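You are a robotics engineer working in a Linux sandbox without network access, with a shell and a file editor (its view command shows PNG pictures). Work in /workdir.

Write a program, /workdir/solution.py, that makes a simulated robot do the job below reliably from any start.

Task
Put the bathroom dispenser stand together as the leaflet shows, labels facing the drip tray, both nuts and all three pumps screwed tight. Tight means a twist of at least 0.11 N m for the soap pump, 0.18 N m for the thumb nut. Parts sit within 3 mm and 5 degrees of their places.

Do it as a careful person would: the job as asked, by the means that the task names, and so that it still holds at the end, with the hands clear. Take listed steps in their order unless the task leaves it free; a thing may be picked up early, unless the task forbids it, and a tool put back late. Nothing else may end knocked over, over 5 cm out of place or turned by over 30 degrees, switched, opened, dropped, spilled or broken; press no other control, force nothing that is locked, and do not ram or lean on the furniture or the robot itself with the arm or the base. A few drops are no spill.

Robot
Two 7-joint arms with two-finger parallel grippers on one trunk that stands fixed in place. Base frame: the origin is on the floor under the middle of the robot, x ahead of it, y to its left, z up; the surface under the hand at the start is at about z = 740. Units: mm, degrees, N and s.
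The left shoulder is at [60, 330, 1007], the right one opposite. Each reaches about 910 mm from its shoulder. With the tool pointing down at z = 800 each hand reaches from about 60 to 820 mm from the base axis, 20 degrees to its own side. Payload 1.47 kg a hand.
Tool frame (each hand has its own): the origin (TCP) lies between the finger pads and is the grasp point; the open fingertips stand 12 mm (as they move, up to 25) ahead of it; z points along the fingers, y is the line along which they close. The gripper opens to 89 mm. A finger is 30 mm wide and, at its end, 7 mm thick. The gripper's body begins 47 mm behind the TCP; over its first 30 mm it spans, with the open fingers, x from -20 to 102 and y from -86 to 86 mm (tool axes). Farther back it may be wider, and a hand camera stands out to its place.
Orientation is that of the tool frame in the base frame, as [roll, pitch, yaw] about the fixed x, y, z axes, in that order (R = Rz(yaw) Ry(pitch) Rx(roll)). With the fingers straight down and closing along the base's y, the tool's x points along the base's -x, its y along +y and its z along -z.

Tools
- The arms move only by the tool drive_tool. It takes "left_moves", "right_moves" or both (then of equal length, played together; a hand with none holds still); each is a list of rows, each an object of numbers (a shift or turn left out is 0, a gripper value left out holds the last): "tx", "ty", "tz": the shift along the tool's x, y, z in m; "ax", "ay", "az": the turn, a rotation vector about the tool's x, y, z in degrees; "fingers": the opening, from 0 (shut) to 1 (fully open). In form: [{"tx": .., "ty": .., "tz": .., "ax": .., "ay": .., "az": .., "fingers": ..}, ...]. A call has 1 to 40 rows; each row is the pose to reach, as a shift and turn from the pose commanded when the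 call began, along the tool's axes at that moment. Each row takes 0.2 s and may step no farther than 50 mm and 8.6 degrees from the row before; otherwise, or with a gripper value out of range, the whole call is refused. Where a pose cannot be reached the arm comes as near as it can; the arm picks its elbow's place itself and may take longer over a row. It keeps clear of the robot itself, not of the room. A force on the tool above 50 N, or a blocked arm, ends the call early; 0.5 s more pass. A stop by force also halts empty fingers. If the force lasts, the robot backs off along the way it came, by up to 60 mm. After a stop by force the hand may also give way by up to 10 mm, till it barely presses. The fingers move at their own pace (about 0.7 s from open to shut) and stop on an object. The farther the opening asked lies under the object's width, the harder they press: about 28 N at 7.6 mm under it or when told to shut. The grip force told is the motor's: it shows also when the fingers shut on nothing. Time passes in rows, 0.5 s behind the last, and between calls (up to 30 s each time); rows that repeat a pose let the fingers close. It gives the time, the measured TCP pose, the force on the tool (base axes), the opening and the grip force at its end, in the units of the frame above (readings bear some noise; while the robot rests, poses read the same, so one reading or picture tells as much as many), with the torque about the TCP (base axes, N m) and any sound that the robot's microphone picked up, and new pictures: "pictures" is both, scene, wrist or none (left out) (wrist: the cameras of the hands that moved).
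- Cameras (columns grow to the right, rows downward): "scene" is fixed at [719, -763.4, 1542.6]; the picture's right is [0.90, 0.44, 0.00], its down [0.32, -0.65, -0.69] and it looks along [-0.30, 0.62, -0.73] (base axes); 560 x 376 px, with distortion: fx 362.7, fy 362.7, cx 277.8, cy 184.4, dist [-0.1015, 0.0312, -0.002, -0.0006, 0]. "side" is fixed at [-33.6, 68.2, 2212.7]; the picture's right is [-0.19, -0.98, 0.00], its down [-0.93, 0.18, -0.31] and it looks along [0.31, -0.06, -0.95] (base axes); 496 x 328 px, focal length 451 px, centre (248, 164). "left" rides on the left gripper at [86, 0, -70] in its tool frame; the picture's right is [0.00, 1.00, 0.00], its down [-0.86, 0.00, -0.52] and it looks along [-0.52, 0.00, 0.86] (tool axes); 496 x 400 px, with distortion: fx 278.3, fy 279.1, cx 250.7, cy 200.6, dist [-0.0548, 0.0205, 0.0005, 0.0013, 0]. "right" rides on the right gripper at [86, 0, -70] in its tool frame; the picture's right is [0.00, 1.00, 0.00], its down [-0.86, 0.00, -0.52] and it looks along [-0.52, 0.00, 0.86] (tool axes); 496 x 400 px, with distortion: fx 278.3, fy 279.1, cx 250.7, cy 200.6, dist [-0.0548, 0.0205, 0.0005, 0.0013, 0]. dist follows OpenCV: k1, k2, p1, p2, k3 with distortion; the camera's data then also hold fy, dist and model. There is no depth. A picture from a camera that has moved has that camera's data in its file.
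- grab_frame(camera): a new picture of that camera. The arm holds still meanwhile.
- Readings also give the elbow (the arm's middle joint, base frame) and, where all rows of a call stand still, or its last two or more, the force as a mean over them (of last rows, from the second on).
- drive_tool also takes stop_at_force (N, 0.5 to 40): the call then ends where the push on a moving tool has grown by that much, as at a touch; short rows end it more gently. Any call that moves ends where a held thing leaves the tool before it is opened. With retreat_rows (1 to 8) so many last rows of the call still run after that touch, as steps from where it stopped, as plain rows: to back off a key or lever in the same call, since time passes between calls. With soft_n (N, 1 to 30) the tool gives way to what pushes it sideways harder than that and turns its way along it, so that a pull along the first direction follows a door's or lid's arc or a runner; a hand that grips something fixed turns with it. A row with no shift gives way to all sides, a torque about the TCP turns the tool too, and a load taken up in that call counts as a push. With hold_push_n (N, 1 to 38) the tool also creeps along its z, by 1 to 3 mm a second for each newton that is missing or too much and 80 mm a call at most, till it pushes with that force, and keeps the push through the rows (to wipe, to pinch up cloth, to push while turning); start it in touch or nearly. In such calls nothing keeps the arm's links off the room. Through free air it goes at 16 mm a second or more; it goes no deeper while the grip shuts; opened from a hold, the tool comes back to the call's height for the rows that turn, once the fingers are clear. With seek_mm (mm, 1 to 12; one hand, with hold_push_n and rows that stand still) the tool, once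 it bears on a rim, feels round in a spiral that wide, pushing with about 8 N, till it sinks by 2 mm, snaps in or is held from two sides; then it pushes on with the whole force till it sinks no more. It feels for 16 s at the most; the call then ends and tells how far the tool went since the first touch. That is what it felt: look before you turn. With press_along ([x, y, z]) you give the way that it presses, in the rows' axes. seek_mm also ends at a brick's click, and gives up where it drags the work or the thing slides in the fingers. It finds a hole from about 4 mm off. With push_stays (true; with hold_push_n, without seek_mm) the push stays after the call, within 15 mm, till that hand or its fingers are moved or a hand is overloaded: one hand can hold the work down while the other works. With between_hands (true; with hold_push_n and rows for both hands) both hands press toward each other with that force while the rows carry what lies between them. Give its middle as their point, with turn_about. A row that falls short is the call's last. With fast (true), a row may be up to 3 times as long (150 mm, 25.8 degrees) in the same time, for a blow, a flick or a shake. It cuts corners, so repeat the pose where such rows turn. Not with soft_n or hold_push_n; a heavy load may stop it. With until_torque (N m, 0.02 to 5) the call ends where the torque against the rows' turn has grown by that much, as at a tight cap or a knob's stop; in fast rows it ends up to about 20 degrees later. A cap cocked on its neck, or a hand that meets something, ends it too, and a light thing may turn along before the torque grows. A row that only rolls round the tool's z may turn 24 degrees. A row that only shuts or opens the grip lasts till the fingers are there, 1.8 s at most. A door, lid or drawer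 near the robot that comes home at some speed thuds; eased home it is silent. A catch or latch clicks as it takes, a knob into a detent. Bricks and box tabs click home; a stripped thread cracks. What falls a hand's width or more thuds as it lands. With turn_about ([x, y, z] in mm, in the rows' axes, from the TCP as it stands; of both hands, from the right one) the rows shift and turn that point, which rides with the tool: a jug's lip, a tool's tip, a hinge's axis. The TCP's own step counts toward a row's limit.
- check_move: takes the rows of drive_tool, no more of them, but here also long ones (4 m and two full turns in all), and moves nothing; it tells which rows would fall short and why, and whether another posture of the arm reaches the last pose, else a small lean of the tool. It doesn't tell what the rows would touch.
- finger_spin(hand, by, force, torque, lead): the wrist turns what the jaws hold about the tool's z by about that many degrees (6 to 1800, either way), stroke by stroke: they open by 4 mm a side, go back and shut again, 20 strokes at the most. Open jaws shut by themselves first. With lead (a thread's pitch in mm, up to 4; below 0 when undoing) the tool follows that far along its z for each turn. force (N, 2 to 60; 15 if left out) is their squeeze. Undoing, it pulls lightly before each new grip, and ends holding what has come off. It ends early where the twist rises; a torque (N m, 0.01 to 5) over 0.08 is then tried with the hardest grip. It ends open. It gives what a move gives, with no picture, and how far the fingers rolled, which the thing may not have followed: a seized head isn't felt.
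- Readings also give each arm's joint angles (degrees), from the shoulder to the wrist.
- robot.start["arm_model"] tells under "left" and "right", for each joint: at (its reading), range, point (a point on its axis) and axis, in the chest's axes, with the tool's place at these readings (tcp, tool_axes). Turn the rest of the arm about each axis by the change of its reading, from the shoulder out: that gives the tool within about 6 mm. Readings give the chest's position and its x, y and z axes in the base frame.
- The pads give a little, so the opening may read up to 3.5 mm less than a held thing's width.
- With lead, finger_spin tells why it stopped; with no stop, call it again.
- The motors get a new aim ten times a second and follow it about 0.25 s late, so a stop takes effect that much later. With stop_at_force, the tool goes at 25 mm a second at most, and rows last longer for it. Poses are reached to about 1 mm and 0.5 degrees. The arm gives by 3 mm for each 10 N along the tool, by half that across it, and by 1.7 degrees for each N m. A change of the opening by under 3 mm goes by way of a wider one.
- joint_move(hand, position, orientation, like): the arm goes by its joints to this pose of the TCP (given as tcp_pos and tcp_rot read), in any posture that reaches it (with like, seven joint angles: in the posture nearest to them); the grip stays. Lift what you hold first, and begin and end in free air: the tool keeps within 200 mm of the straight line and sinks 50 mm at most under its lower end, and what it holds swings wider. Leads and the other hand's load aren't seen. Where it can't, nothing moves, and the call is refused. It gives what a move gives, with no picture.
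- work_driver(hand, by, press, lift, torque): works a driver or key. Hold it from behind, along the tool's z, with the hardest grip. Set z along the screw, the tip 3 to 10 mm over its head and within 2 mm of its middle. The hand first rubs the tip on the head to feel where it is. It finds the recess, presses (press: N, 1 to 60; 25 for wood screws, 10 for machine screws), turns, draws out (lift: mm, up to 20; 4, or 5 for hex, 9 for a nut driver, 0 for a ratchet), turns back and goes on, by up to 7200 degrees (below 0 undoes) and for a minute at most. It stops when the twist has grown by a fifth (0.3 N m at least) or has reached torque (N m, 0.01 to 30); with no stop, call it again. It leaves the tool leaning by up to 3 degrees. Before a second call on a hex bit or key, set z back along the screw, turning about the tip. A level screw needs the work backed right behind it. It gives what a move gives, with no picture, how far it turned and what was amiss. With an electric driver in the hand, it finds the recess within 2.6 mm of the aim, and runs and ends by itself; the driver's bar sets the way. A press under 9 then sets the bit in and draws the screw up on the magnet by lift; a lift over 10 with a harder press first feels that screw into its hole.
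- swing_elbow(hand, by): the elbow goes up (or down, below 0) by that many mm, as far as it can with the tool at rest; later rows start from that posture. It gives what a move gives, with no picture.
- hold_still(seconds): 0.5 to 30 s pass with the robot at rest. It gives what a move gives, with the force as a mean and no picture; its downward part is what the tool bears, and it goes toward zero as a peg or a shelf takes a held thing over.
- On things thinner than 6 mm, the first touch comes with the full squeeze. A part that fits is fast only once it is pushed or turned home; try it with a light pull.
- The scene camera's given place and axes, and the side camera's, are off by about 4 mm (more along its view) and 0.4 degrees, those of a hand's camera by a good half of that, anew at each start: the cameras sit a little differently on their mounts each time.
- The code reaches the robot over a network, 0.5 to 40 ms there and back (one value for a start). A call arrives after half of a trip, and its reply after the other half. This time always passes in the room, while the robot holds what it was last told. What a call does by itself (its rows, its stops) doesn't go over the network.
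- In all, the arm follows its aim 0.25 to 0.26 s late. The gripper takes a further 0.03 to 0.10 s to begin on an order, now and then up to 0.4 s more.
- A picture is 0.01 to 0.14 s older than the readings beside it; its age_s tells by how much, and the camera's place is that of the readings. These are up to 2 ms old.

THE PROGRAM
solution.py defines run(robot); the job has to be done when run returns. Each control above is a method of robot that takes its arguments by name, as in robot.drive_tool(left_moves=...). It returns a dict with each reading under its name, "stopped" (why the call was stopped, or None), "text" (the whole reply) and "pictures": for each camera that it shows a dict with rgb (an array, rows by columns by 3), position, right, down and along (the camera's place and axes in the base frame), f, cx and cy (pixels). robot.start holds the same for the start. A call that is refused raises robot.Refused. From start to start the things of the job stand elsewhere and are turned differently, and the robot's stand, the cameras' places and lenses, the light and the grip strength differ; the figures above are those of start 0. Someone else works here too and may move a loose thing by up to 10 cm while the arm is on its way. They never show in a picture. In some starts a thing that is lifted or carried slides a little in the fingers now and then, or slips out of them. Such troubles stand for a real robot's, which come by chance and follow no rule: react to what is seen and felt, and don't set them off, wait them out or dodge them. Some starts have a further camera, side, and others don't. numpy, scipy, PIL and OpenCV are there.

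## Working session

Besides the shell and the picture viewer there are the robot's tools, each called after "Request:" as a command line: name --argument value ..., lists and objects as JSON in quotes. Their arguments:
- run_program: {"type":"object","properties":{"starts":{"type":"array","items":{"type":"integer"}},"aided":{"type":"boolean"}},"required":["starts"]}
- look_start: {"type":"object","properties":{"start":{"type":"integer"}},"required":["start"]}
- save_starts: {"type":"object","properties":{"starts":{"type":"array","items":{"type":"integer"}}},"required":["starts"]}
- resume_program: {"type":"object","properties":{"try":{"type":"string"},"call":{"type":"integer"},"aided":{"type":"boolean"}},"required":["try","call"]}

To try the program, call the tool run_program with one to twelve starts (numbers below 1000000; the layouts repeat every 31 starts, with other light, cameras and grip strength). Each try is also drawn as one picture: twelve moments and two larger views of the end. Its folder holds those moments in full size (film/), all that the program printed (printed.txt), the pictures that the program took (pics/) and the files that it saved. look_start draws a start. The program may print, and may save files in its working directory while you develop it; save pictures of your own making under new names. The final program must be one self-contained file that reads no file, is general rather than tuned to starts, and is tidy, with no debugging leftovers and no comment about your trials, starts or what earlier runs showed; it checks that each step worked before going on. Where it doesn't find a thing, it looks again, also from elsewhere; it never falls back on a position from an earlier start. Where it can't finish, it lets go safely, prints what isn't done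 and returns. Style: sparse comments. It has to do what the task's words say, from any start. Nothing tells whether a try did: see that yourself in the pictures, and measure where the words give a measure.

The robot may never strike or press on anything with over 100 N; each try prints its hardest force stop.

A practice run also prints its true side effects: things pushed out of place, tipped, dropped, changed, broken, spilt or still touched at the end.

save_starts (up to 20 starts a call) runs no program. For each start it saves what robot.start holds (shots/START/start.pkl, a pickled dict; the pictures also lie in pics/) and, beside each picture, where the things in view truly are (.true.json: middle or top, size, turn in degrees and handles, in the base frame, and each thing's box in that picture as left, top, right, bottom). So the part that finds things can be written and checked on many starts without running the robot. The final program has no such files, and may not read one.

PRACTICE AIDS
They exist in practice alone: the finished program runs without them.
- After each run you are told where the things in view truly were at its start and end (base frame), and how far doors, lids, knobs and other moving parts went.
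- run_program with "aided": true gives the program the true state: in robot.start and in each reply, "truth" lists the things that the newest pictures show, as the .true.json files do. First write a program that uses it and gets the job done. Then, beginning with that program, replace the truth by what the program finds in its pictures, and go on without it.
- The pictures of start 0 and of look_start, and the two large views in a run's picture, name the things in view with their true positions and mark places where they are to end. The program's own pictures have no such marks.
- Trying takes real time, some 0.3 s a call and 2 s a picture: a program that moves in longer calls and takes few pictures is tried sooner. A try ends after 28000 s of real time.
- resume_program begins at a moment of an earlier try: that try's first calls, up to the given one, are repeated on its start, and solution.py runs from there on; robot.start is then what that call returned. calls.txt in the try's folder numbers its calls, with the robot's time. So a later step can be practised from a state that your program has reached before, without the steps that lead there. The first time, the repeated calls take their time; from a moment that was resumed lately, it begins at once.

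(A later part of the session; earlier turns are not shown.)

```bash
cd /workdir; cat src/p3_fit.py
```

```text
# ---------------------------------------------------------------- pictures

CAMERA = frame(aimed((-0.517, 0, 0.856), (0, 1, 0)), (85.6, 0, -70.4))


class View:
    """A picture without distortion. Its camera's mount error is shared, and is refined in place."""

    def __init__(self, picture, mount, tool=None, opening=0, table_from=440):
        self.focal = np.array([picture["f"], picture.get("fy", picture["f"])])
        self.centre = np.array([picture["cx"], picture["cy"]])
        rgb = np.asarray(picture["rgb"])
        self.size = np.array(rgb.shape[1::-1])
        matrix = np.vstack([np.c_[np.diag(self.focal), self.centre], UP])
        maps = cv2.initUndistortRectifyMap(matrix, np.array(picture.get("dist", np.zeros(5)), float), None,
                                           matrix, tuple(self.size), cv2.CV_32FC1)
        straight = cv2.remap(rgb.astype(np.float32), *maps, cv2.INTER_CUBIC, borderMode=cv2.BORDER_REPLICATE)
        self.smooth = cv2.GaussianBlur(np.maximum(straight, 0), (0, 0), 0.6)
        place = picture["position"] if tool is None else apply(tool, CAMERA[:3, 3])
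        self.given = frame(aimed(picture["along"], picture["right"]), place)
        self.mount, self.tool, self.table_from = mount, tool, table_from
        self.free = np.zeros(rgb.shape[:2], np.float32)
        self.free[3:-3, 3:-3] = 1
        if tool is not None:
            for hull in finger_hulls(opening):
                self.paint(self.free, apply(tool, hull), 0, grow=3)

    @property
    def pose(self):
        return self.given @ shift(*self.mount[:3]) @ turn(*self.mount[3:])

    @property
    def eye(self):
        return self.pose[:3, 3]

    def project(self, points):
        local = apply(inverse(self.pose), points)
        return local[..., :2] / np.maximum(local[..., 2:], 5) * self.focal + self.centre

    def rays(self, pixels):
        flat = (np.asarray(pixels, float) - self.centre) / self.focal
        return unit(np.concatenate([flat, np.ones_like(flat[..., :1])], -1)) @ self.pose[:3, :3].T

    def paint(self, image, corners, value, grow=0):
        hull = cv2.convexHull(np.round(self.project(corners) * 8).astype(np.int32))
        cv2.fillConvexPoly(image, hull, value, shift=3)
        if grow:
            cv2.polylines(image, [hull], True, value, 2 * grow, shift=3)

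    def tones(self):
        """Logarithms of the colours, with the table's as zero."""
        def terms(pixels):
            u, v = np.moveaxis(pixels / self.size * 2 - 1, -1, 0)
            return np.stack([1 + 0 * u, u, v, u * u, u * v, v * v], -1)

        logs = np.log(self.smooth + 2)
        pixels = self.project(lattice(np.arange(self.table_from, 1000, 6), np.arange(-550, 550, 6), (TABLE,)))
        pixels = pixels[sample(self.free, pixels) > 0.5]
        if len(pixels) < 300:
            return logs - np.median(logs, (0, 1))
        values, basis = sample(logs, pixels), terms(pixels)
        light = np.vstack([np.median(values, 0), np.zeros((5, 3))])
        for width in (0.2, 0.12, 0.08):
            miss = values - basis @ light
            weighted = basis.T * np.exp(-(miss.mean(1) / width) ** 2 - (np.ptp(miss, axis=1) / 0.05) ** 2)
            stiff = np.diag([1e-6] + [0.004 * len(pixels)] * 5)
            light = np.linalg.solve(weighted @ basis + stiff, weighted @ values)
        return logs - terms(np.dstack(np.meshgrid(*map(np.arange, self.size)))) @ light

    def shades(self):
        red, green, blue = np.moveaxis(self.tones().astype(np.float32), -1, 0)
        light, chroma = (red + green + blue) / 3, np.hypot(red - green, green - blue)
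        hue, vivid = np.degrees(np.arctan2(green - blue, red - green)), ramp(chroma, 0.12, 0.22)
        dark = ramp(light, -0.35, -0.65) * ramp(chroma, 0.35, 0.22)
        sharp = cv2.GaussianBlur(np.abs(light - cv2.GaussianBlur(light, (0, 0), 2)), (0, 0), 1.5)
        ridge = light - cv2.morphologyEx(light, cv2.MORPH_OPEN, cv2.getStructuringElement(cv2.MORPH_ELLIPSE, (11, 11)))
        grey = 1 - cv2.dilate(np.maximum(vivid, cv2.blur(ramp(light, -0.8, -1.1), (5, 5))), np.ones((5, 5)))
        shades = {name: vivid * ramp(np.abs(hue - middle), width + 5, width - 3) for name, middle, width in
                  (("green", 140, 30), ("brown", 30, 19), ("wood", 53, 10), ("brass", 76, 13))}
        shades.update(dark=dark, light=1 - dark, white=ramp(light, 0.05, 0.25) * (1 - vivid),
                      cream=ramp(cv2.blur(red - blue, (3, 3)), 0.01, 0.05) * (1 - vivid),
                      steel=ramp(sharp, 0.015, 0.06) * grey,
                      plain=ramp(sharp, 0.05, 0.015) * (1 - vivid) * ramp(np.abs(light), 0.6, 0.25),
                      tube=cv2.dilate(ramp(ridge, 0.06, 0.22) * ramp(light, -0.7, -0.1), np.ones((2, 2))))
        shades["not cream"] = 1 - shades["cream"] * shades["white"]
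        return shades

    def depths(self, things):
        """How far from the eye the nearest of these things is, at each pixel."""
        pixels = np.dstack(np.meshgrid(*(np.arange(1, size, 3) for size in self.size)))
        rays = self.rays(pixels).reshape(-1, 3)
        depths = np.min([np.full(len(rays), 9999)] + [thing.entry(self.eye, rays) for thing in things], 0)
        return cv2.resize(depths.reshape(pixels.shape[:2]).astype(np.float32), tuple(self.size),
                          interpolation=cv2.INTER_NEAREST)

    def sees(self, points, blockers):
        seen = sample(self.free, self.project(points)) > 0.9
        for thing in blockers:
            if seen.any():
                seen[seen] = ~thing.hides(self.eye, points[seen])
        return seen


def sample(image, pixels):
    shape = pixels.shape[:-1]
    flat = pixels.reshape(-1, 2).astype(np.float32)
    padded = np.pad(flat, ((0, 256 - len(flat) % 256), (0, 0))).reshape(-1, 256, 2)
    values = cv2.remap(image, padded, None, cv2.INTER_LINEAR).reshape(-1, *image.shape[2:])
    return values[:len(flat)].reshape(shape + image.shape[2:])


class EdgeMatch:
    """The steps in brightness or colour that lie across a thing's visible edges in one view."""

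    def __init__(self, thing, view, blockers, reach, own=False):
        pose = view.pose
        eye = pose[:3, 3]
        rows = thing.outline(eye, max(1.5, 4 * norm(thing.middle - eye) / view.focal[0]))
        if own:
            rows = rows[~thing.hides(eye, rows[:, :3])]
        else:
            rows = rows[view.sees(rows[:, :3], [thing] + [b for b in blockers if b is not thing])]
        self.points, normals, tones = rows[:, :3], rows[:, 3:6], rows[:, 6:]
        local, local_normals = apply(inverse(pose), self.points), normals @ pose[:3, :3]
        across = unit(local_normals[:, :2])
        scale = (view.focal[0] / local[:, 2] / norm(local_normals[:, :2]))[:, None]
        lever = np.radians(np.cross(self.points - thing.pose[:3, 3], normals))
        self.by_pose = scale * np.c_[normals, lever]
        self.by_mount = -scale * np.c_[local_normals, np.radians(np.cross(local, local_normals))]

        pitch = 0.7
        steps = np.arange(-reach - 2, reach + 2.01, pitch)
        pixels = view.project(self.points)[:, None] + steps[:, None] * across[:, None]
        along = across[:, None, ::-1] * [1, -1]
        profile = np.mean([sample(view.smooth, pixels + k * along) for k in (-1.2, 0, 1.2)], 0)
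        slope = (profile[:, 2:] - profile[:, :-2]) / (2 * pitch) / (profile.mean(1, keepdims=True) + 30)
        size = norm(slope) / np.sqrt(3) * (tones * slope.sum(-1) <= 0)
        before, at, after = size[:, :-2], size[:, 1:-1], size[:, 2:]
        peak = (at > before) & (at >= after)
        if not own:
            peak &= sample(view.free, pixels[:, 2:-2]) > 0.5
        self.offsets = steps[2:-2] + pitch * 0.5 * (before - after) / np.minimum(before - 2 * at + after, -1e-9) * peak
        self.strength = peak * at ** 2 / (at ** 2 + 0.04 ** 2)

    def support(self, width=1.0):
        return np.max(self.strength * np.exp(-0.5 * (self.offsets / width) ** 2), 1, initial=0)

    def pull(self, moved, width):
        misses = self.offsets - moved[:, None]
        weights = self.strength * np.exp(-0.5 * (misses / width) ** 2)
        total = weights.sum(1)
        return (weights * self.offsets).sum(1) / (total + 1e-9), total / (total + 0.15)


def freedom(shifts, turns, axes=np.eye(3)):
    """How far a pose may be off along and about these axes, as a basis of twists."""
    return np.kron(np.eye(2), axes) * np.r_[shifts, turns]


FLAT = freedom((20, 20, 0), (0, 0, 15))
TUMBLED = freedom((10, 10, 6), (10, 10, 10))
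MOUNT_SPREAD = np.array([2.0, 2.0, 2.0, 0.2, 0.2, 0.2])


def fit(thing, views, blockers, basis=FLAT, widths=(4, 2, 1)):
    """Moves the thing till its edges meet those in the views; gives the part of them that is borne out."""
    total = np.zeros(basis.shape[1])
    for width in widths:
        matches = [EdgeMatch(thing, view, blockers, 2.5 * width) for view in views]
        step = np.zeros_like(total)
        for _ in range(8):
            normal, right = np.eye(len(step)), -total
            for match in matches:
                jacobian = match.by_pose @ basis
                target, weight = match.pull(jacobian @ step, width)
                weighted = jacobian.T * weight / (1 + width) ** 2
                normal, right = normal + weighted @ jacobian, right + weighted @ target
            step = np.linalg.solve(normal, right)
        thing.pose, total = nudged(thing.pose, basis @ step), total + step
    return edge_support(thing, views, blockers)


def best_fit(thing, variants, views, blockers, *fitting):
    results = []
    for thing.pose in variants:
        results.append((fit(thing, views, blockers, *fitting), evidence(thing, views, blockers), thing.pose))
    score, _, thing.pose = max(results, key=lambda result: result[1])
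    return score


def edge_shares(thing, views, blockers):
    return np.concatenate([EdgeMatch(thing, view, blockers, 2).support() for view in views])


def edge_support(thing, views, blockers):
    shares = edge_shares(thing, views, blockers)
    return shares.sum() / (len(shares) + 5)


def evidence(thing, views, blockers):
    """How much more of its edges is borne out than chance would give."""
    return np.sum(edge_shares(thing, views, blockers) - 0.25)


def calibrate(things, views, blockers, fingers=(), widths=(2, 1.2, 0.8, 0.8)):
    """Refines the cameras' mounts together with the poses of things that stand on the table."""
    mounts = list({id(view.mount): view.mount for view in views}.values())
    count = 6 * (len(things) + len(mounts))
    slot = {id(item): slice(6 * i, 6 * i + 6) for i, item in enumerate(list(things) + mounts)}
    for width in widths:
        pairs = [(t, v, EdgeMatch(t, v, blockers, 2.5 * width)) for t in things for v in views]
        pairs += [(None, v, EdgeMatch(ShutFingers(v.tool), v, (), 4 * width, own=True)) for v in fingers]
        step = np.zeros(count)
        for _ in range(8):
            normal, right = np.eye(count), np.zeros(count)
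            for mount in mounts:
                right[slot[id(mount)]] = -mount / MOUNT_SPREAD
            for thing, view, match in pairs:
                jacobian = np.zeros((len(match.points), count))
                jacobian[:, slot[id(view.mount)]] = match.by_mount * MOUNT_SPREAD
                if thing:
                    jacobian[:, slot[id(thing)]] = match.by_pose @ FLAT
                target, weight = match.pull(jacobian @ step, width if thing else 1.5 * width)
                weighted = jacobian.T * weight / (1 + width) ** 2
                normal, right = normal + weighted @ jacobian, right + weighted @ target
            step = np.linalg.solve(normal, right)
        for thing in things:
            thing.pose = nudged(thing.pose, FLAT @ step[slot[id(thing)]])
        for mount in mounts:
            mount += MOUNT_SPREAD * step[slot[id(mount)]]


def shade_support(thing, views, blockers):
    """How well the views show the thing's shades where it is thought to be."""
    others, result = [b for b in blockers if b is not thing], 1.0
    for shade, points in thing.probes:
        points = apply(thing.pose, points)
        values = np.concatenate([sample(v.shades[shade], v.project(points))[v.sees(points, others)] for v in views])
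        result *= (values.sum() + 0.3) / (len(values) + 1)
    return result ** (1 / len(thing.probes))


def support(thing, views, blockers):
    return edge_support(thing, views, blockers) * np.sqrt(shade_support(thing, views, blockers))


def likely_poses(thing, rests, views, known, region, count, doubt):
    """Where in the region, in which of these rests and how turned the thing best meets its probes.

    Doubt is the weight, counted in views, that speaks against every place.
    """
    step = 3 if thing.bounds.half.max() < 60 else 5
    margin = int(norm(thing.bounds.half) / step) * 2 + 12
    xs, ys = (np.arange(low - margin * step, high + margin * step, step) for low, high in region)
    grid = np.stack(np.meshgrid(xs, ys, 0, indexing="ij"), -1)[:, :, 0]
    usable = [view.free.copy() for view in views]
    for view, mask in zip(views, usable):
        for other in known:
            if other.colour in (thing.colour, "white") or (other.colour, thing.colour) == ("wood", "brown"):
                for solid in other.solids:
                    view.paint(mask, apply(other.pose, solid.corners), 0, grow=1)

    depths = [view.depths(known) for view in views]

    @functools.cache
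    def layer(shade, level):
        total, weight, points = 0.1, doubt, grid + (TABLE + 5 * level) * UP
        for view, mask, depth in zip(views, usable, depths):
            pixels = view.project(points).astype(np.float32)
            seen = cv2.remap(mask if shade == thing.colour else view.free, pixels, None, cv2.INTER_NEAREST)
            seen *= cv2.remap(depth, pixels, None, cv2.INTER_NEAREST) > norm(points - view.eye) - 10
            total = total + seen * cv2.remap(view.shades[shade], pixels, None, cv2.INTER_LINEAR)
            weight = weight + seen
        return total / weight

    def strip(image, i, j):
        return image[margin + i:len(xs) - margin + i, margin + j:len(ys) - margin + j]

    floor = np.full(grid.shape[:2], TABLE)
    for other in known:
        for solid in other.solids:
            corners = apply(other.pose, solid.corners)
            hull = cv2.convexHull(((corners[:, :2] - grid[0, 0, :2]) / step).astype(np.int32)[:, ::-1].copy())
            floor = np.maximum(floor, cv2.fillConvexPoly(np.zeros_like(floor), hull, corners[:, 2].max()))
    floor = strip(ndimage.maximum_filter(floor, 2 * int(norm(thing.bounds.half) / step) + 1), 0, 0)

    poses, best = [], np.zeros(floor.shape, np.float32)
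    which = np.zeros(best.shape, int)
    for rest in rests:
        period = thing.period if rest[2, 2] > 0.999 else 360
        borne = floor > TABLE + apply(rest, thing.skin(10))[:, 2].min() - 15
        for yaw in np.arange(0, period, thing.yaw_step) if borne.any() else ():
            poses.append(turn(z=yaw) @ rest)
            score = borne
            for shade, points in thing.probes:
                cells = np.round(apply(poses[-1], points) / [step, step, 5]).astype(int).tolist()
                score = score * sum(strip(layer(shade, k), i, j) for i, j, k in cells) / len(cells)
            which[score > best], best = len(poses) - 1, np.maximum(best, score)
    peaks = np.argwhere((best == ndimage.maximum_filter(best, 7)) & (best > 0.2 ** len(thing.probes)))
    peaks = sorted(map(tuple, peaks), key=lambda cell: -best[cell])[:count]
    return [shift(*(strip(grid, 0, 0)[cell] + TABLE * UP)) @ poses[which[cell]] for cell in peaks]


def spout_turns(pump, views, blockers):
    """The two turns of a pump about its axis that put the spout on something dark."""
    poses = [pump.pose @ turn(z=roll) for roll in range(0, 360, 10)]
    tips = np.array([apply(pose, lattice((0,), (-20, -25, -30), (96,))) for pose in poses])
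    dark = sum(sample(view.shades["dark"] * view.free, view.project(tips)).sum(1) for view in views)
    room = [tips[..., 2] - TABLE] + [other.distance(tips) for other in blockers if other is not pump]
    dark = (dark + 0.1) * (np.min(room, (0, 2)) > -3)
    dark = dark * (dark >= ndimage.maximum_filter1d(dark, 7, mode="wrap"))
    return [poses[i] for i in np.argsort(-dark)[:2]]


def settle(thing, views, blockers):
    """Fits the thing from where it roughly is; gives how well edges and shades bear the result out."""
    if isinstance(thing, Pump):
        fit(thing, views, blockers, TUMBLED, (6, 3))
        best_fit(thing, spout_turns(thing, views, blockers), views, blockers, TUMBLED, (3, 1.5, 1))
    else:
        moves, basis = (thing.mistaken_for, FLAT) if thing.flat else (thing.rolled, TUMBLED)
        best_fit(thing, [thing.pose] + [thing.pose @ move for move in moves], views, blockers, basis, (6, 3, 1.5, 1))
    return support(thing, views, blockers)


def settle_upright(thing, views, blockers):
    """Fits the thing in a seat, where it can only shift and turn a little."""
    spouted = isinstance(thing, Pump)
    poses = [thing.pose] + (spout_turns(thing, views, blockers) if spouted else [])
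    best_fit(thing, poses, views, blockers, freedom((1.5, 1.5, 1), (0, 0, 15 if spouted else 2)), (4, 2, 1))
    return support(thing, views, blockers)


def in_seat(thing, views, blockers):
    """Refines the pose of a thing that is taken to be in its seat; False if the views don't bear that out."""
    height, score = thing.pose[2, 3], settle_upright(thing, views, blockers)
    seated, backing = thing.pose, evidence(thing, views, blockers)
    fit(thing, views, blockers, TUMBLED)
    askew = not thing.seated and evidence(thing, views, blockers) > 1.3 * backing
    thing.pose = seated
    return thing.seated and not askew and score > 0.8 * thing.sure and abs(seated[2, 3] - height) < 2.8


def find_in_hand(thing, expected, view, opening):
    """A held thing's pose in the tool's frame, as it may have sunk or swung; None if it isn't there."""
    def fitted(far, tilt):
        model.pose, give = tool @ shift(*far * sink) @ turn_about(pads, y=tilt) @ expected, 3.5 if far or tilt else 1.5
        if model.distance(apply(tool, pads[None]))[0] > 12:
            return 0, 0, None
        basis = freedom((give, 0.3, give), (0.3 + play, give, 0.3 + play), tool[:3, :3])
        basis[:3] += np.cross(np.radians(basis[3:].T), model.pose[:3, 3] - apply(tool, pads)).T
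        score = fit(model, [view], [], np.c_[basis, np.r_[0, 0, 0, 5 * play * model.pose[:3, 2]]], (6, 3, 1.5, 1))
        local = inverse(tool) @ model.pose
        moved, swung = norm(apply(local @ inverse(expected), pads) - pads), angle_between(local[:3, 2], expected[:3, 2])
        likely = 1 - 0.25 * ramp(moved, 2, 10) - 0.2 * ramp(swung, 4, 15)
        return likely * score * np.sum(edge_shares(model, [view], []) - 0.1), score, local

    tool, pads, sink = view.tool, (finger_reach(opening) - 7) * UP, -view.tool[2, :3] * [1, 0, 1]
    model, play = (HeldPump(tool @ expected), 1) if isinstance(thing, Pump) else (type(thing)(pose=tool @ expected), 0)
    if len(edge_shares(model, [view], [])) < 30:
        return expected
    results = [fitted(far, 0) for far in (0, 7, 16, 26, 36, 46)]
    if max(score for _, score, _ in results) < 0.5:
        results += [fitted(far, sense * tilt) for far in (0, 7, 20) for tilt in (10, 20, 30, 42) for sense in (-1, 1)]
    _, score, local = max(results, key=lambda result: result[0])
    return local if score > 0.25 else None


def unsteadiness(thing, known):
    """From 0 to 1, as the thing would float, or be sunk in the table or in another thing."""
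    skin = apply(thing.pose, thing.skin(6))
    solid = [other for other in known if not (isinstance(other, Bottle) and isinstance(thing, (Bar, Pump)))]
    return ramp(max(gaps(skin, 0, known).min(), -np.percentile(gaps(skin, 0, solid), 3)), 2, 8)


def core_gap(thing, others):
    core = apply(thing.pose, [solid.mid for solid in thing.solids[:2]])
    return min((other.distance(core).min() for other in others if other is not thing), default=np.inf)


def is_double(thing, known):
    """Whether the thing has been put where another of its kind is known to be."""
    return core_gap(thing, [other for other in known if other.name == thing.name]) < 5


def search(thing, views, known, region):
    """Puts the thing where the views show it best, resting on the table; gives how sure that is."""
    results = [(0, None)]
    for thing.pose in likely_poses(thing, thing.rests, views, known, region, 6, 0.3):
        showing = [view for view in views if view.sees(thing.corners, ()).any()]
        if showing:
            score = settle(thing, showing, known + thing.riders)
            if core_gap(thing, known) > -1 and not is_double(thing, known):
                results.append((score, thing.pose))
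    score, thing.pose = max(results, key=lambda result: result[0])
    return score


def search_fallen(thing, views, known, region):
    """The same for a thing that may lie anyhow, on others or in its seat, which takes two views to tell."""
    def judged(liking=1.0):
        shown = sum(view.sees(apply(thing.pose, thing.probes[0][1]), known).mean() for view in views)
        trust = liking * ramp(shown, 0.7, 1.6) * (1 - 0.6 * unsteadiness(thing, known)) * (not is_double(thing, known))
        rank = evidence(thing, views, known) * shade_support(thing, views, known) ** 0.3
        return trust * rank, trust * support(thing, views, known), thing.pose

    rough, results = [], [(0, 0, None)]
    poses = likely_poses(thing, thing.rests, views, known, region, 3, 1)
    poses += likely_poses(thing, thing.tumbles(), views, known, region, 6, 1.5)
    if thing.target is not None:
        seat = thing.target.poses[0]
        for depth in {0, thing.target.sink / 2, thing.target.sink}:
            thing.pose = shift(z=-depth) @ seat
            settle_upright(thing, views, known)
            results.append(judged(1.3 if thing.seated else 1))
        poses += [shift(z=4) @ seat] + [shift(z=10) @ seat @ turn(z=yaw) @ turn(x=20) for yaw in range(0, 360, 90)]
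    for thing.pose in poses:
        if thing.flat:
            settle(thing, views, known)
            results.append(judged(1.07))
        fit(thing, views, known, TUMBLED, (6, 3, 1.5))
        rough.append(judged())
    for *_, thing.pose in sorted(rough, key=lambda result: -result[0])[:3]:
        settle(thing, views, known)
        results.append(judged())
    _, score, thing.pose = max(results, key=lambda result: result[0])
    return score


def find_label(bottle, blockers):
    """Turns the bottle's frame so that -y is the labelled face; else gives the faces that are still in doubt."""
    others, contrasts = [b for b in blockers if b is not bottle], np.full(4, np.nan)
    faces = np.array([bottle.pose @ turn(z=90 * side) for side in range(4)])
    blank_heights = (10, 16, 22) if bottle.flat else (85, 87, 89)
    for side, face in enumerate(faces):
        label, blank = (apply(face, lattice((-8, 0, 8), (-21.8,), z)) for z in ((40, 48, 62, 70), blank_heights))
        best = 0.22
        for view in bottle.views:
            facing = unit(label.mean(0) - view.eye) @ face[:3, 1]
            seen = [points[view.sees(points, others)] for points in (label, blank)]
            if facing > best and min(map(len, seen)) > 3:
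                inner, outer = (np.median(np.log(sample(view.smooth, view.project(p)) + 2).mean(1)) for p in seen)
                contrasts[side], best = (outer - inner) * (1 if bottle.colour == "cream" else -1), facing
    likely = contrasts > 0.6 if np.any(contrasts > 0.6) else ~(contrasts < 0.4)
    if likely.sum() == 1:
        bottle.pose, bottle.label_found = faces[likely][0], True
    return -faces[likely if likely.any() else ~likely, :3, 1]
```

```bash
cd /workdir; cat src/p6_cell.py; cat src/p2_parts.py
```

```text
# ---------------------------------------------------------------- moving about and finding things

SURVEY = ((440, 130), (700, 130), (700, 430), (440, 440))
WHOLE_TABLE = ((230, 1000), (-720, 720))


class Cell:
    """The arms, and what is known of the things. A thing without a pose has not been found."""

    def __init__(self, robot):
        state = dict(robot.start)
        self.arms = [Arm(robot, state, side) for side in ("right", "left")]
        self.busy, self.surveyed = None, False
        self.stand, self.tray, self.bar, self.holder = Stand(), Tray(), Bar(), Holder()
        self.bottles = [Bottle("shampoo", "green"), Bottle("conditioner", "cream"), Bottle("body wash", "brown")]
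        self.nuts, self.pumps = [Nut() for _ in POSTS], [Pump() for _ in SOCKETS]
        self.parts = [self.bar, self.tray, *self.bottles, *self.pumps, *self.nuts]
        self.leaflet, self.rest = Leaflet(), Rest()
        self.things = [self.leaflet, self.holder, self.rest, self.stand, *self.parts]
        self.area = np.array([(440.0, 800.0), (-450.0, 450.0)])

    @property
    def held(self):
        return self.busy and self.busy.held

    @property
    def floor(self):
        """The height that the hands keep above, for the sake of tall things that have not been found."""
        return TABLE + BOTTLE_TOP * any(thing.pose is None for thing in (self.stand, *self.bottles))

    def known(self, *but):
        return [thing for thing in self.things if thing.pose is not None and thing not in but]

    def parking(self, arm):
        return arm.chain.solve(upright(300, 560 * arm.outward, 180 + 40 * arm.outward, 1150) @ DOWN)[0]

    def park(self):
        if self.busy:
            arm = self.busy
            self.go(arm, self.parking(arm), 0)
            self.busy = None
            if np.abs(arm.joints - self.parking(arm)).max() > 40:
                arm.jump(self.parking(arm))

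    def go(self, arm, joints, opening=None):
        """Brings one arm to a posture, with the other out of its way."""
        if self.busy is not arm:
            self.park()
            self.busy = arm
        things = self.known(arm.held)
        if opening is not None and hand_gap(arm.pose, opening, things) > 5:
            arm.asked = opening
        for attempt in range(4):
            arm.raise_elbow()
            way = route(arm, joints, things, self.floor)
            stopped = way and arm.travel(*way)
            if way and stopped != FELL_SHORT:
                break
            if attempt or not way:
                back_off(arm, things)
        if way is None:
            raise Trouble(f"the {arm.side} arm has no free way")
        if stopped:
            raise Trouble(f"the {arm.side} arm was stopped on its way")
        if opening not in (None, arm.asked):
            arm.grip(opening)

    def look(self):
        return self.busy.look(self.area[0, 0])

    def look_at(self, point, distance, ways, arms=None, but=None):
        """A view of the point from the handiest of these directions."""
        if not len(ways):
            return None
        options, things = [], self.known()
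        poses = np.vstack([camera_poses(point, distance * part, ways) for part in (1, 1.25)])
        eyes = placed(poses, CAMERA[None, :3, 3])[:, 0]
        marks = point + 15 * np.r_[circle(6), [UP]]
        hidden = [np.any([marks[:, 2] < 0] + [t.hides(eye, marks) for t in things if t is not but], 0) for eye in eyes]
        cramped = hand_gap(poses, 0, things, table=self.floor) < 22
        sideways = np.abs(poses[:, 2, 1]) > 0.05
        costs = 6 * np.mean(hidden, 1) + norm(eyes - point) / distance * 3 + 2.5 * sideways + 99 * cramped
        for arm in arms or self.arms:
            joints = arm.chain.solve(poses)
            total = costs + strain(joints) + 2 * way_length(joints, arm.joints) + 2 * (arm is not self.busy)
            options += [(cost, arm, posture) for cost, posture in zip(total, joints) if cost < 99]
        for _, arm, joints in sorted(options, key=lambda option: option[0])[:12]:
            if route(arm, joints, things, self.floor) is not None:
                self.go(arm, joints, 0)
                return self.look()
        return None

    def look_round(self, point, distance, count, ways, views=(), **choices):
        """Views of the point from several of these directions, as far as they can be had."""
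        views = list(views)
        while len(views) < count:
            for view in views:
                ways = ways[unit(ways[:, :2]) @ unit((view.eye - point)[:2]) < 0.4]
            view = self.look_at(point, distance, ways, **choices)
            if view is None:
                break
            views.append(view)
        return views

    def survey(self):
        views, camera = [], frame(aimed(-UP, (0, -1, 0)))
        for arm in self.arms:
            for x, y in SURVEY:
                joints = arm.chain.solve(shift(x, y * arm.outward, TABLE + 425) @ camera @ inverse(CAMERA))[0]
                self.go(arm, joints, 0)
                views.append(self.look())
        return views

    def spot(self, thing, views, region, finder=search, part=1.0):
        """Searches the views for a thing; gives how sure the find is, from 1 on for good, or 0 if below this part."""
        sureness = finder(thing, views, self.known(thing, *thing.riders), region) / thing.sure if views else 0
        thing.pose, thing.views = (thing.pose, list(views)) if sureness > part else (None, [])
        thing.label_found = False
        return sureness * (sureness > part)

    def around(self, point, reach, beyond):
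        """The region about a point, as far as it is on the table."""
        limits = self.area + [-beyond, beyond]
        return np.clip(point[:2, None] + [-reach, reach], limits[:, :1], limits[:, 1:])

    def inspect(self, thing, point, reach, doubtful):
        """Searches round a point from several sides, and again round a find that is doubtful or far from it.

        A doubtful find that both rounds agree on is added to the list.
        """
        spines = []
        for distance in (270, 220):
            point, thing.pose = np.r_[self.around(point, 0, 60)[:, 0], min(point[2], TABLE + 60)], None
            views = self.look_round(point, distance, 4, directions(75, 55))
            sureness = self.spot(thing, views, self.around(point, reach, 110), search_fallen if thing.loose else search, 0.6)
            if not sureness or sureness > 1 and (spines or norm((thing.middle - point)[:2]) < 90):
                return bool(sureness)
            point, reach = thing.middle, 60
            spines.append(apply(thing.pose, thing.spine))
        if norm(spines[0] - spines[1]).max() < 5:
            doubtful.append((thing.pose, thing.views))
        thing.pose = None
        return False

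    def hunt(self, thing, anywhere=True):
        """Looks for a thing: where it was last, over the whole table, then round whatever could hide it."""
        thing.lose()
        last, thing.lost_at, doubtful = thing.lost_at, None, []
        if last is not None and self.inspect(thing, last, 200, doubtful):
            return
        if anywhere and self.spot(thing, self.survey(), WHOLE_TABLE, part=0.7):
            if self.inspect(thing, thing.middle, 60, doubtful):
                return
        ways = np.vstack([directions(60, 45), [way for way in directions(78) if way[0] > 0.01]])
        for cover in [self.holder, self.stand, *self.pumps, self.tray, self.bar]:
            if cover.pose is not None and cover is not thing and not cover.fitted:
                spot = np.r_[cover.middle[:2], TABLE + 30]
                views = self.look_round(spot, 260, 4, ways, but=cover)
                region = self.around(spot, 60 + norm(cover.bounds.half), 50)
                for some in (views, *itertools.combinations(views, 2)):
                    if self.spot(thing, some, region) and not (thing.loose and unsteadiness(thing, self.known(thing)) > 0.8):
                        return
                if thing.loose and self.spot(thing, views, region, search_fallen):
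                    return
        if not doubtful:
            raise Trouble(f"the {thing.name} is nowhere to be seen")
        thing.pose, thing.views = doubtful[0]

    def confirm(self, thing, view):
        """Refines a thing's pose with a new view; False if that doesn't show it there."""
        before, things = thing.pose, self.known()
        earlier = [v for v in thing.views if v.sees(thing.corners, ()).any()][-4:] if not thing.flat else []
        settle(thing, earlier + [view], things)
        if support(thing, [view], things) < 0.7 * thing.sure or is_double(thing, things):
            thing.pose = before
            return False
        thing.views = thing.views[-8:] + [view]
        if norm(rotation_between(before, thing.pose)) > 25:
            thing.label_found = False
        return True

    def check(self, thing, view):
        """Makes sure of a thing and its loose neighbours, if need be from elsewhere; False if one had to be looked for."""
        near = [other for other in self.known(thing) if (other.loose and not other.fitted or other is self.holder)
                and other.distance(thing.corners).min() < 70 and view.sees(other.corners, self.known(other)).mean() > 0.7]
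        doubted = [other for other in (thing, *near) if not self.confirm(other, view)]
        lost = [other for other in doubted if not self.confirm(
            other, self.look_round(other.middle, 230, 2, directions(70, 55, 40), [view], but=other)[-1])]
        for other in lost:
            self.hunt(other)
        return not lost

    def check_stand(self, view):
        """A single view can't place the stand well, but it can tell that the stand has been moved."""
        pose, things = self.stand.pose, self.known()
        fit(self.stand, [view], things, freedom((1.5, 1.5, 0), (0, 0, 0.5)), (2, 1))
        shares = edge_shares(self.stand, [view], things)
        self.stand.pose = pose
        if (shares.sum() + 25) / (len(shares) + 50) < 0.26:
            raise Trouble("the stand is not where it was")

    def measure_stand(self):
        """Places the stand anew, and gives the views of it."""
        stand = self.stand
        for _ in range(3):
            if stand.pose is None:
                self.hunt(stand)
            before, views = stand.pose, self.look_round(stand.middle - 35 * UP, 250, 4, directions(70, 50), but=stand)
            if views and fit(stand, views, self.known(), FLAT, (8, 4, 2, 1.2, 0.8)) > 0.36:
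                return views
            if not self.spot(stand, views, self.around(before[:3, 3], 150, 50)):
                stand.lose(before[:3, 3])
        raise Trouble("the stand doesn't show well")

    def read_label(self, bottle):
        ways = directions(55, 40)
        for _ in range(5):
            faces = find_label(bottle, self.known())
            if bottle.label_found:
                return
            view = self.look_at(bottle.middle, 230, ways[np.max(ways @ faces.T, 1) > 0.45], but=bottle)
            if view is None:
                return
            ways = ways[ways @ unit(view.eye - bottle.middle) < 0.97]
            if bottle.fitted:
                bottle.views.append(view)
            else:
                self.check(bottle, view)

    def get_bearings(self):
        """Finds the things, and the errors in the mounts of the hand cameras."""
        self.park()
        for arm in self.arms:
            arm.jump(self.parking(arm))
        views = self.survey()
        self.spot(self.leaflet, views, ((600, 1000), WHOLE_TABLE[1]))
        for thing in (self.holder, self.bar, self.tray, self.stand, *self.bottles):
            self.spot(thing, views, WHOLE_TABLE)
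        if self.bar.pose is not None and self.bar.pose[2, 3] > TABLE + 5:
            self.rest.pose = self.bar.pose @ shift(z=TABLE - self.bar.pose[2, 3])
        if self.stand.pose is None:
            self.hunt(self.stand)
        calibrate(self.known(self.leaflet, self.rest), views, self.known(), views[::len(SURVEY)])
        for thing in self.pumps + self.nuts:
            self.spot(thing, views, WHOLE_TABLE)
        self.area = np.transpose([f(np.vstack([t.corners for t in self.known(self.leaflet)])[:, :2], 0)
                                  for f in (np.min, np.max)])
        close = [view for arm in self.arms[::-1]
                 for view in self.look_round(self.stand.middle - 35 * UP, 240, 3, directions(70, 50), arms=[arm], but=self.stand)]
        flat = [t for t in self.known(self.leaflet, self.rest) if not isinstance(t, Pump)]
        calibrate(flat, views + close, self.known(), close, (4, 2, 1.2, 0.8, 0.8))
        for thing in self.known():
            thing.views += close
        self.surveyed = True
        for thing in self.parts:
            if thing.pose is None:
                with contextlib.suppress(Trouble):
                    self.hunt(thing, anywhere=False)


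# ---------------------------------------------------------------- the things
# Each stands on its own z = 0. On the stand, x runs from the first bottle to the last
# and -y points to the tray. A bottle's label and a pump's spout also look along -y.
# A hold is: a point between the pads, the way they close, the width, how far past it the tips may go, and a cost.

PLATE, ROW, TRAY_ROW, POST_TOP, STUD_TOP, BOTTLE_TOP, BAR_TOP = 12.0, 22.0, -31.0, 108.0, 126.0, 117.0, 6.0
SOCKETS, POSTS = (-70.0, 0.0, 70.0), (-126.0, 126.0)


class Stand(Thing):
    name, colour, period, mistaken_for, loose = "stand", "steel", 360, [turn(z=180)], False
    solids = ([Box(142, 55, (0, PLATE), fillet=4.5), Socket(95, (TRAY_ROW - 21, TRAY_ROW + 21), (PLATE, 15), edges=False)]
              + [Socket((x - 26.5, x + 26.5), (ROW - 26.5, ROW + 26.5), (PLATE, 33), edges=False) for x in SOCKETS]
              + [Cylinder(6.9, (PLATE, POST_TOP), x, ROW) for x in POSTS]
              + [Cylinder(3.1, (POST_TOP, STUD_TOP), x, ROW) for x in POSTS])
    marks = ([Patch((0, TRAY_ROW, 14), (93.2, 0, 0), (0, 19.4, 0))]
             + [Patch((x, ROW, 33.2), (24.7, 0, 0), (0, 24.7, 0)) for x in SOCKETS])
    probes = [("steel", lattice((-95, -45, -25, 25, 45, 95), (5, 22, 39), (30,))),
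              ("steel", lattice(SOCKETS, (ROW - 25, ROW + 25), (30,))),
              ("steel", np.r_[lattice((-120, -60, 0, 60, 120), (-53,), (10,)), lattice((-141, 141), (-30, 30), (10,))]),
              ("plain", np.r_[lattice((-120, 120), (-25,), (10,)), lattice((-155, 155), (-30,), (0,)),
                              lattice((-100, -30, 30, 100), (-70, 72), (0,))])]


class Bottle(Thing):
    period, mistaken_for, rests = 90, [turn(z=30), turn(z=-30)], [np.eye(4), shift(0, 50, 21.6) @ turn(x=90)]
    solids = [Box(21.6, 21.6, (0, 94.7), fillet=3), Cylinder(10.7, (94.7, BOTTLE_TOP))]
    marks = [Ring(7.6, BOTTLE_TOP, tone=-1)]
    pitches, highest, yaw_step = range(0, 121, 12), 42, 15
    rolled = [turn_about((0, 0, 51), y=flip) @ turn(z=roll) for flip in (0, 180) for roll in (0, 30, -30)][1:]
    holds = [((0, 0, z), way, 43.5, (14, 6), cost) for z, cost in ((76, 0), (55, 1)) for way in np.eye(3)[:2]]

    def __init__(self, name="bottle", colour="cream", pose=None):
        super().__init__(pose)
        self.name, self.colour, self.label_found = name, colour, False
        self.probes = [(colour, 16 * circle(8) + 90 * UP), (colour, np.r_[14 * circle(4) + 12 * UP, 14 * circle(4) + 50 * UP])]
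        if colour == "cream":
            self.probes += [("white", 15 * circle(8) + 92 * UP), ("not cream", 42 * circle(8) + 92 * UP)]

    @property
    def set_downs(self):
        return self.rests[:1] if self.pose[2, 2] > 0.9 else self.rests


class Bar(Thing):
    name, colour, rests = "lock bar", "brass", [shift(z=14), np.eye(4)]
    solids = [Box(140, 19, (0, BAR_TOP), fillet=0.1)]
    marks = [Ring(12.2, BAR_TOP, x) for x in SOCKETS] + [Ring(4.3, BAR_TOP, x) for x in POSTS]
    probes = [("brass", lattice((-135, -105, -35, 35, 105, 135), (-14, 14), (5,))),
              ("plain", lattice((-152, 152), (-12, 12), (0,)))]
    mistaken_for, pitches, highest = [shift(x) for x in (-12, 12)], range(0, 33, 4), 132
    rolled = mistaken_for + [turn_about((0, 0, 3), x=roll) for roll in (-45, -20, 20, 45, 90)]
    holds = [((x, 0, 3), (0, 1, 0), 38, (4, 2), abs(x) / 30) for x in (0, -35, 35)]


class Tray(Thing):
    name, colour = "drip tray", "dark"
    solids = [Box(89.6, 16.2, (0, 15.5), tone=-1, fillet=1.2, hollow=2)]
    marks = [Patch((0, 0, 16), (87.6, 0, 0), (0, 14.6, 0), -1)] + [
        Line((x + 1.1 * s, -10, 13), (x + 1.1 * s, 10, 13), (s, 0, 0), 1) for x in range(-75, 76, 10) for s in (-1, 1)]
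    probes = [("dark", lattice(np.linspace(-84, 84, 8), (-12, 12), (10,)))]
    mistaken_for, pitches, highest = [shift(x) for x in (-20, -10, 10, 20)], range(0, 43, 6), 84
    rolled = mistaken_for[1:3] + [turn_about((0, 0, 8), x=roll) for roll in (-90, -50, -25, 25, 50, 90, 180)]
    holds = [((x, 0, 13), (0, 1, 0), 34, (5, 3), abs(x) / 40) for x in (0, -25, 25, -50, 50)]


class Nut(Thing):
    name, colour, period, sure, yaw_step = "thumb nut", "dark", 1, 0.45, 30
    solids, marks = [Cylinder(13, (4.7, 17.4)), Cylinder(7.8, (0, 4.7), tone=-1)], [Ring(3.6, 0, tone=-1)]
    probes = [("dark", 9 * circle(8) + 15 * UP), ("light", 22 * circle(8) + 10 * UP)]
    holds = [((0, 0, 10.5), way, 26.3, (6, 3, -1), 0) for way in circle(24)[:12]]
    pitches, highest, spine = (0, 45, 90), 132, np.outer((0, 17), UP)
    rolled = [turn_about((0, 0, 10), x=tilt * x, y=tilt * y)
              for tilt, count in ((45, 6), (90, 8), (135, 6), (180, 1)) for x, y, _ in circle(count)]

    @property
    def set_downs(self):
        """Upside down, it is righted by way of its side."""
        return [shift(z=13) @ turn(x=90)] if self.pose[2, 2] < -0.6 else self.rests


class Pump(Thing):
    name, colour, period, sure = "soap pump", "dark", 360, 0.4
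    rests = ([shift(z=z) @ turn(x=tilt) @ shift(z=-70) for z, tilt in ((15.5, 102), (16, 90), (18, 76), (28, 102))]
             + [turn(x=15), shift(z=100) @ turn(x=180)])
    solids = [Cylinder(15.7, (62.2, 78), tone=-1), Cylinder(11.4, (87, 100.2), tone=-1),
              Cylinder(4, (78, 87), edges=False), Cylinder(2.2, (0.6, 62.2), tone=1),
              Box(3.1, (-34, -9), (93.2, 99.4), tone=-1, fillet=2.9)]
    probes = [("dark", np.r_[11 * circle(4) + 70 * UP, 6 * circle(4) + 93 * UP]),
              ("tube", lattice((0,), (0,), (6, 14, 22, 30, 38, 46)))]
    set_downs = [rests[0] @ turn(z=78), rests[0] @ turn(z=-78)]
    pitches, highest, spine, yaw_step = range(0, 181, 12), 132, np.outer((62, 100), UP), 7.5
    holds = [((0, 0, z), way, *more) for way in circle(24)[:12] for z, *more in (
        (70, 31.6, (8, 4, 1), 0), (75, 31.6, (8, 4), 0.5), (93.5, 22.8, (5, 1), 3), (45, 4.4, (6,), 5), (15, 4.4, (6,), 6))]


class HeldPump(Pump):
    """Close to the camera its rims gleam, and its tube may be lighter or darker than what is behind."""
    solids = [*Pump.solids[:3], Cylinder(2.2, (0.6, 62.2)), Pump.solids[4]]
    marks = [Ring(11.1, 99.9), Ring(15.4, 77.7)]


class Holder(Thing):
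    name, colour, loose = "pump holder", "wood", False
    solids = [Box(115, 35, (0, 12)), Box(115, 22, (62, 78)), Box((-115, -103), 22, (12, 62)), Box((103, 115), 22, (12, 62))]
    marks = [Ring(3, 78, x, tone=-1) for x in (-75, 0, 75)]
    probes = [("wood", lattice(np.linspace(-110, 110, 5), (-17, 17), (75,))),
              ("wood", lattice((-105, 0, 105), (-28, 28), (10,)))]
    holds = [((x, 0, 70), turn(x=tilt)[:3, 1], 46, (7,), abs(x) / 30 + abs(tilt) / 4)
             for x in (0, -35, 35) for tilt in (0, -6, 6, -12, 12)]


class Rest(Thing):
    name, colour, loose = "bar rest", "wood", False
    solids = [Box(84, 8, (0, 6), edges=False)] + [Box((x - 6, x + 6), 30, (0, 14), edges=False) for x in (-90, 90)]


class Leaflet(Thing):
    name, colour, loose, period = "leaflet", "white", False, 360
    rests = [shift(z=5) @ turn(x=60)]
    solids = [Box(210, (-4, 297), (-150, 0), edges=False)]
    marks = [Patch((0, 148.5, 0), (210, 0, 0), (0, 148.5, 0), 1)]
    probes = [("white", lattice(np.linspace(-195, 195, 8), (12, 35), (0,))),
              ("white", lattice((-200, 200), (80, 140, 200, 280), (0,))),
              ("steel", lattice((-150, -50, 50, 150), (50, 65, 165, 180), (0,))),
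              ("plain", lattice(np.linspace(-195, 195, 8), (-14,), (12,)))]


def finger_reach(opening):
    """How far the fingertips stand ahead of the TCP."""
    return np.sqrt(55 ** 2 - (opening / 2 - 9) ** 2) - 30


def finger_hulls(opening):
    tip, y = finger_reach(opening), opening / 2
    hulls = [lattice((-16, 15), (y - 0.5, y + 6.5), (tip - 45, tip - 0.5)),
             lattice((-9, 9), (y, y + 13), (tip - 45, tip - 12)),
             np.vstack([lattice((-17, 17), (y, y + 19), (tip - 38, tip - 52)),
                        lattice((-17, 17), (8, 54 + 0.38 * opening), (-45,))])]
    return [hull * [1, side, 1] for hull in hulls for side in (-1, 1)]


class ShutFingers(Thing):
    solids = [Box(1, 1, 1, edges=False)]
    marks = [line for s in (-1, 1) for line in (
        Line((15, 2 * s, 22.8), (15, 5.4 * s, 22.8), UP, -1), Line((15, 6.1 * s, 22), (15, 6.1 * s, 12), (0, s, 0), -1),
        Line((8.6, 8 * s, 11.8), (8.6, 12 * s, 11.8), UP, -1),
        Line((8.6, 12.8 * s, 11), (8.6, 12.8 * s, -3), (0, s, 0), -1))]
```

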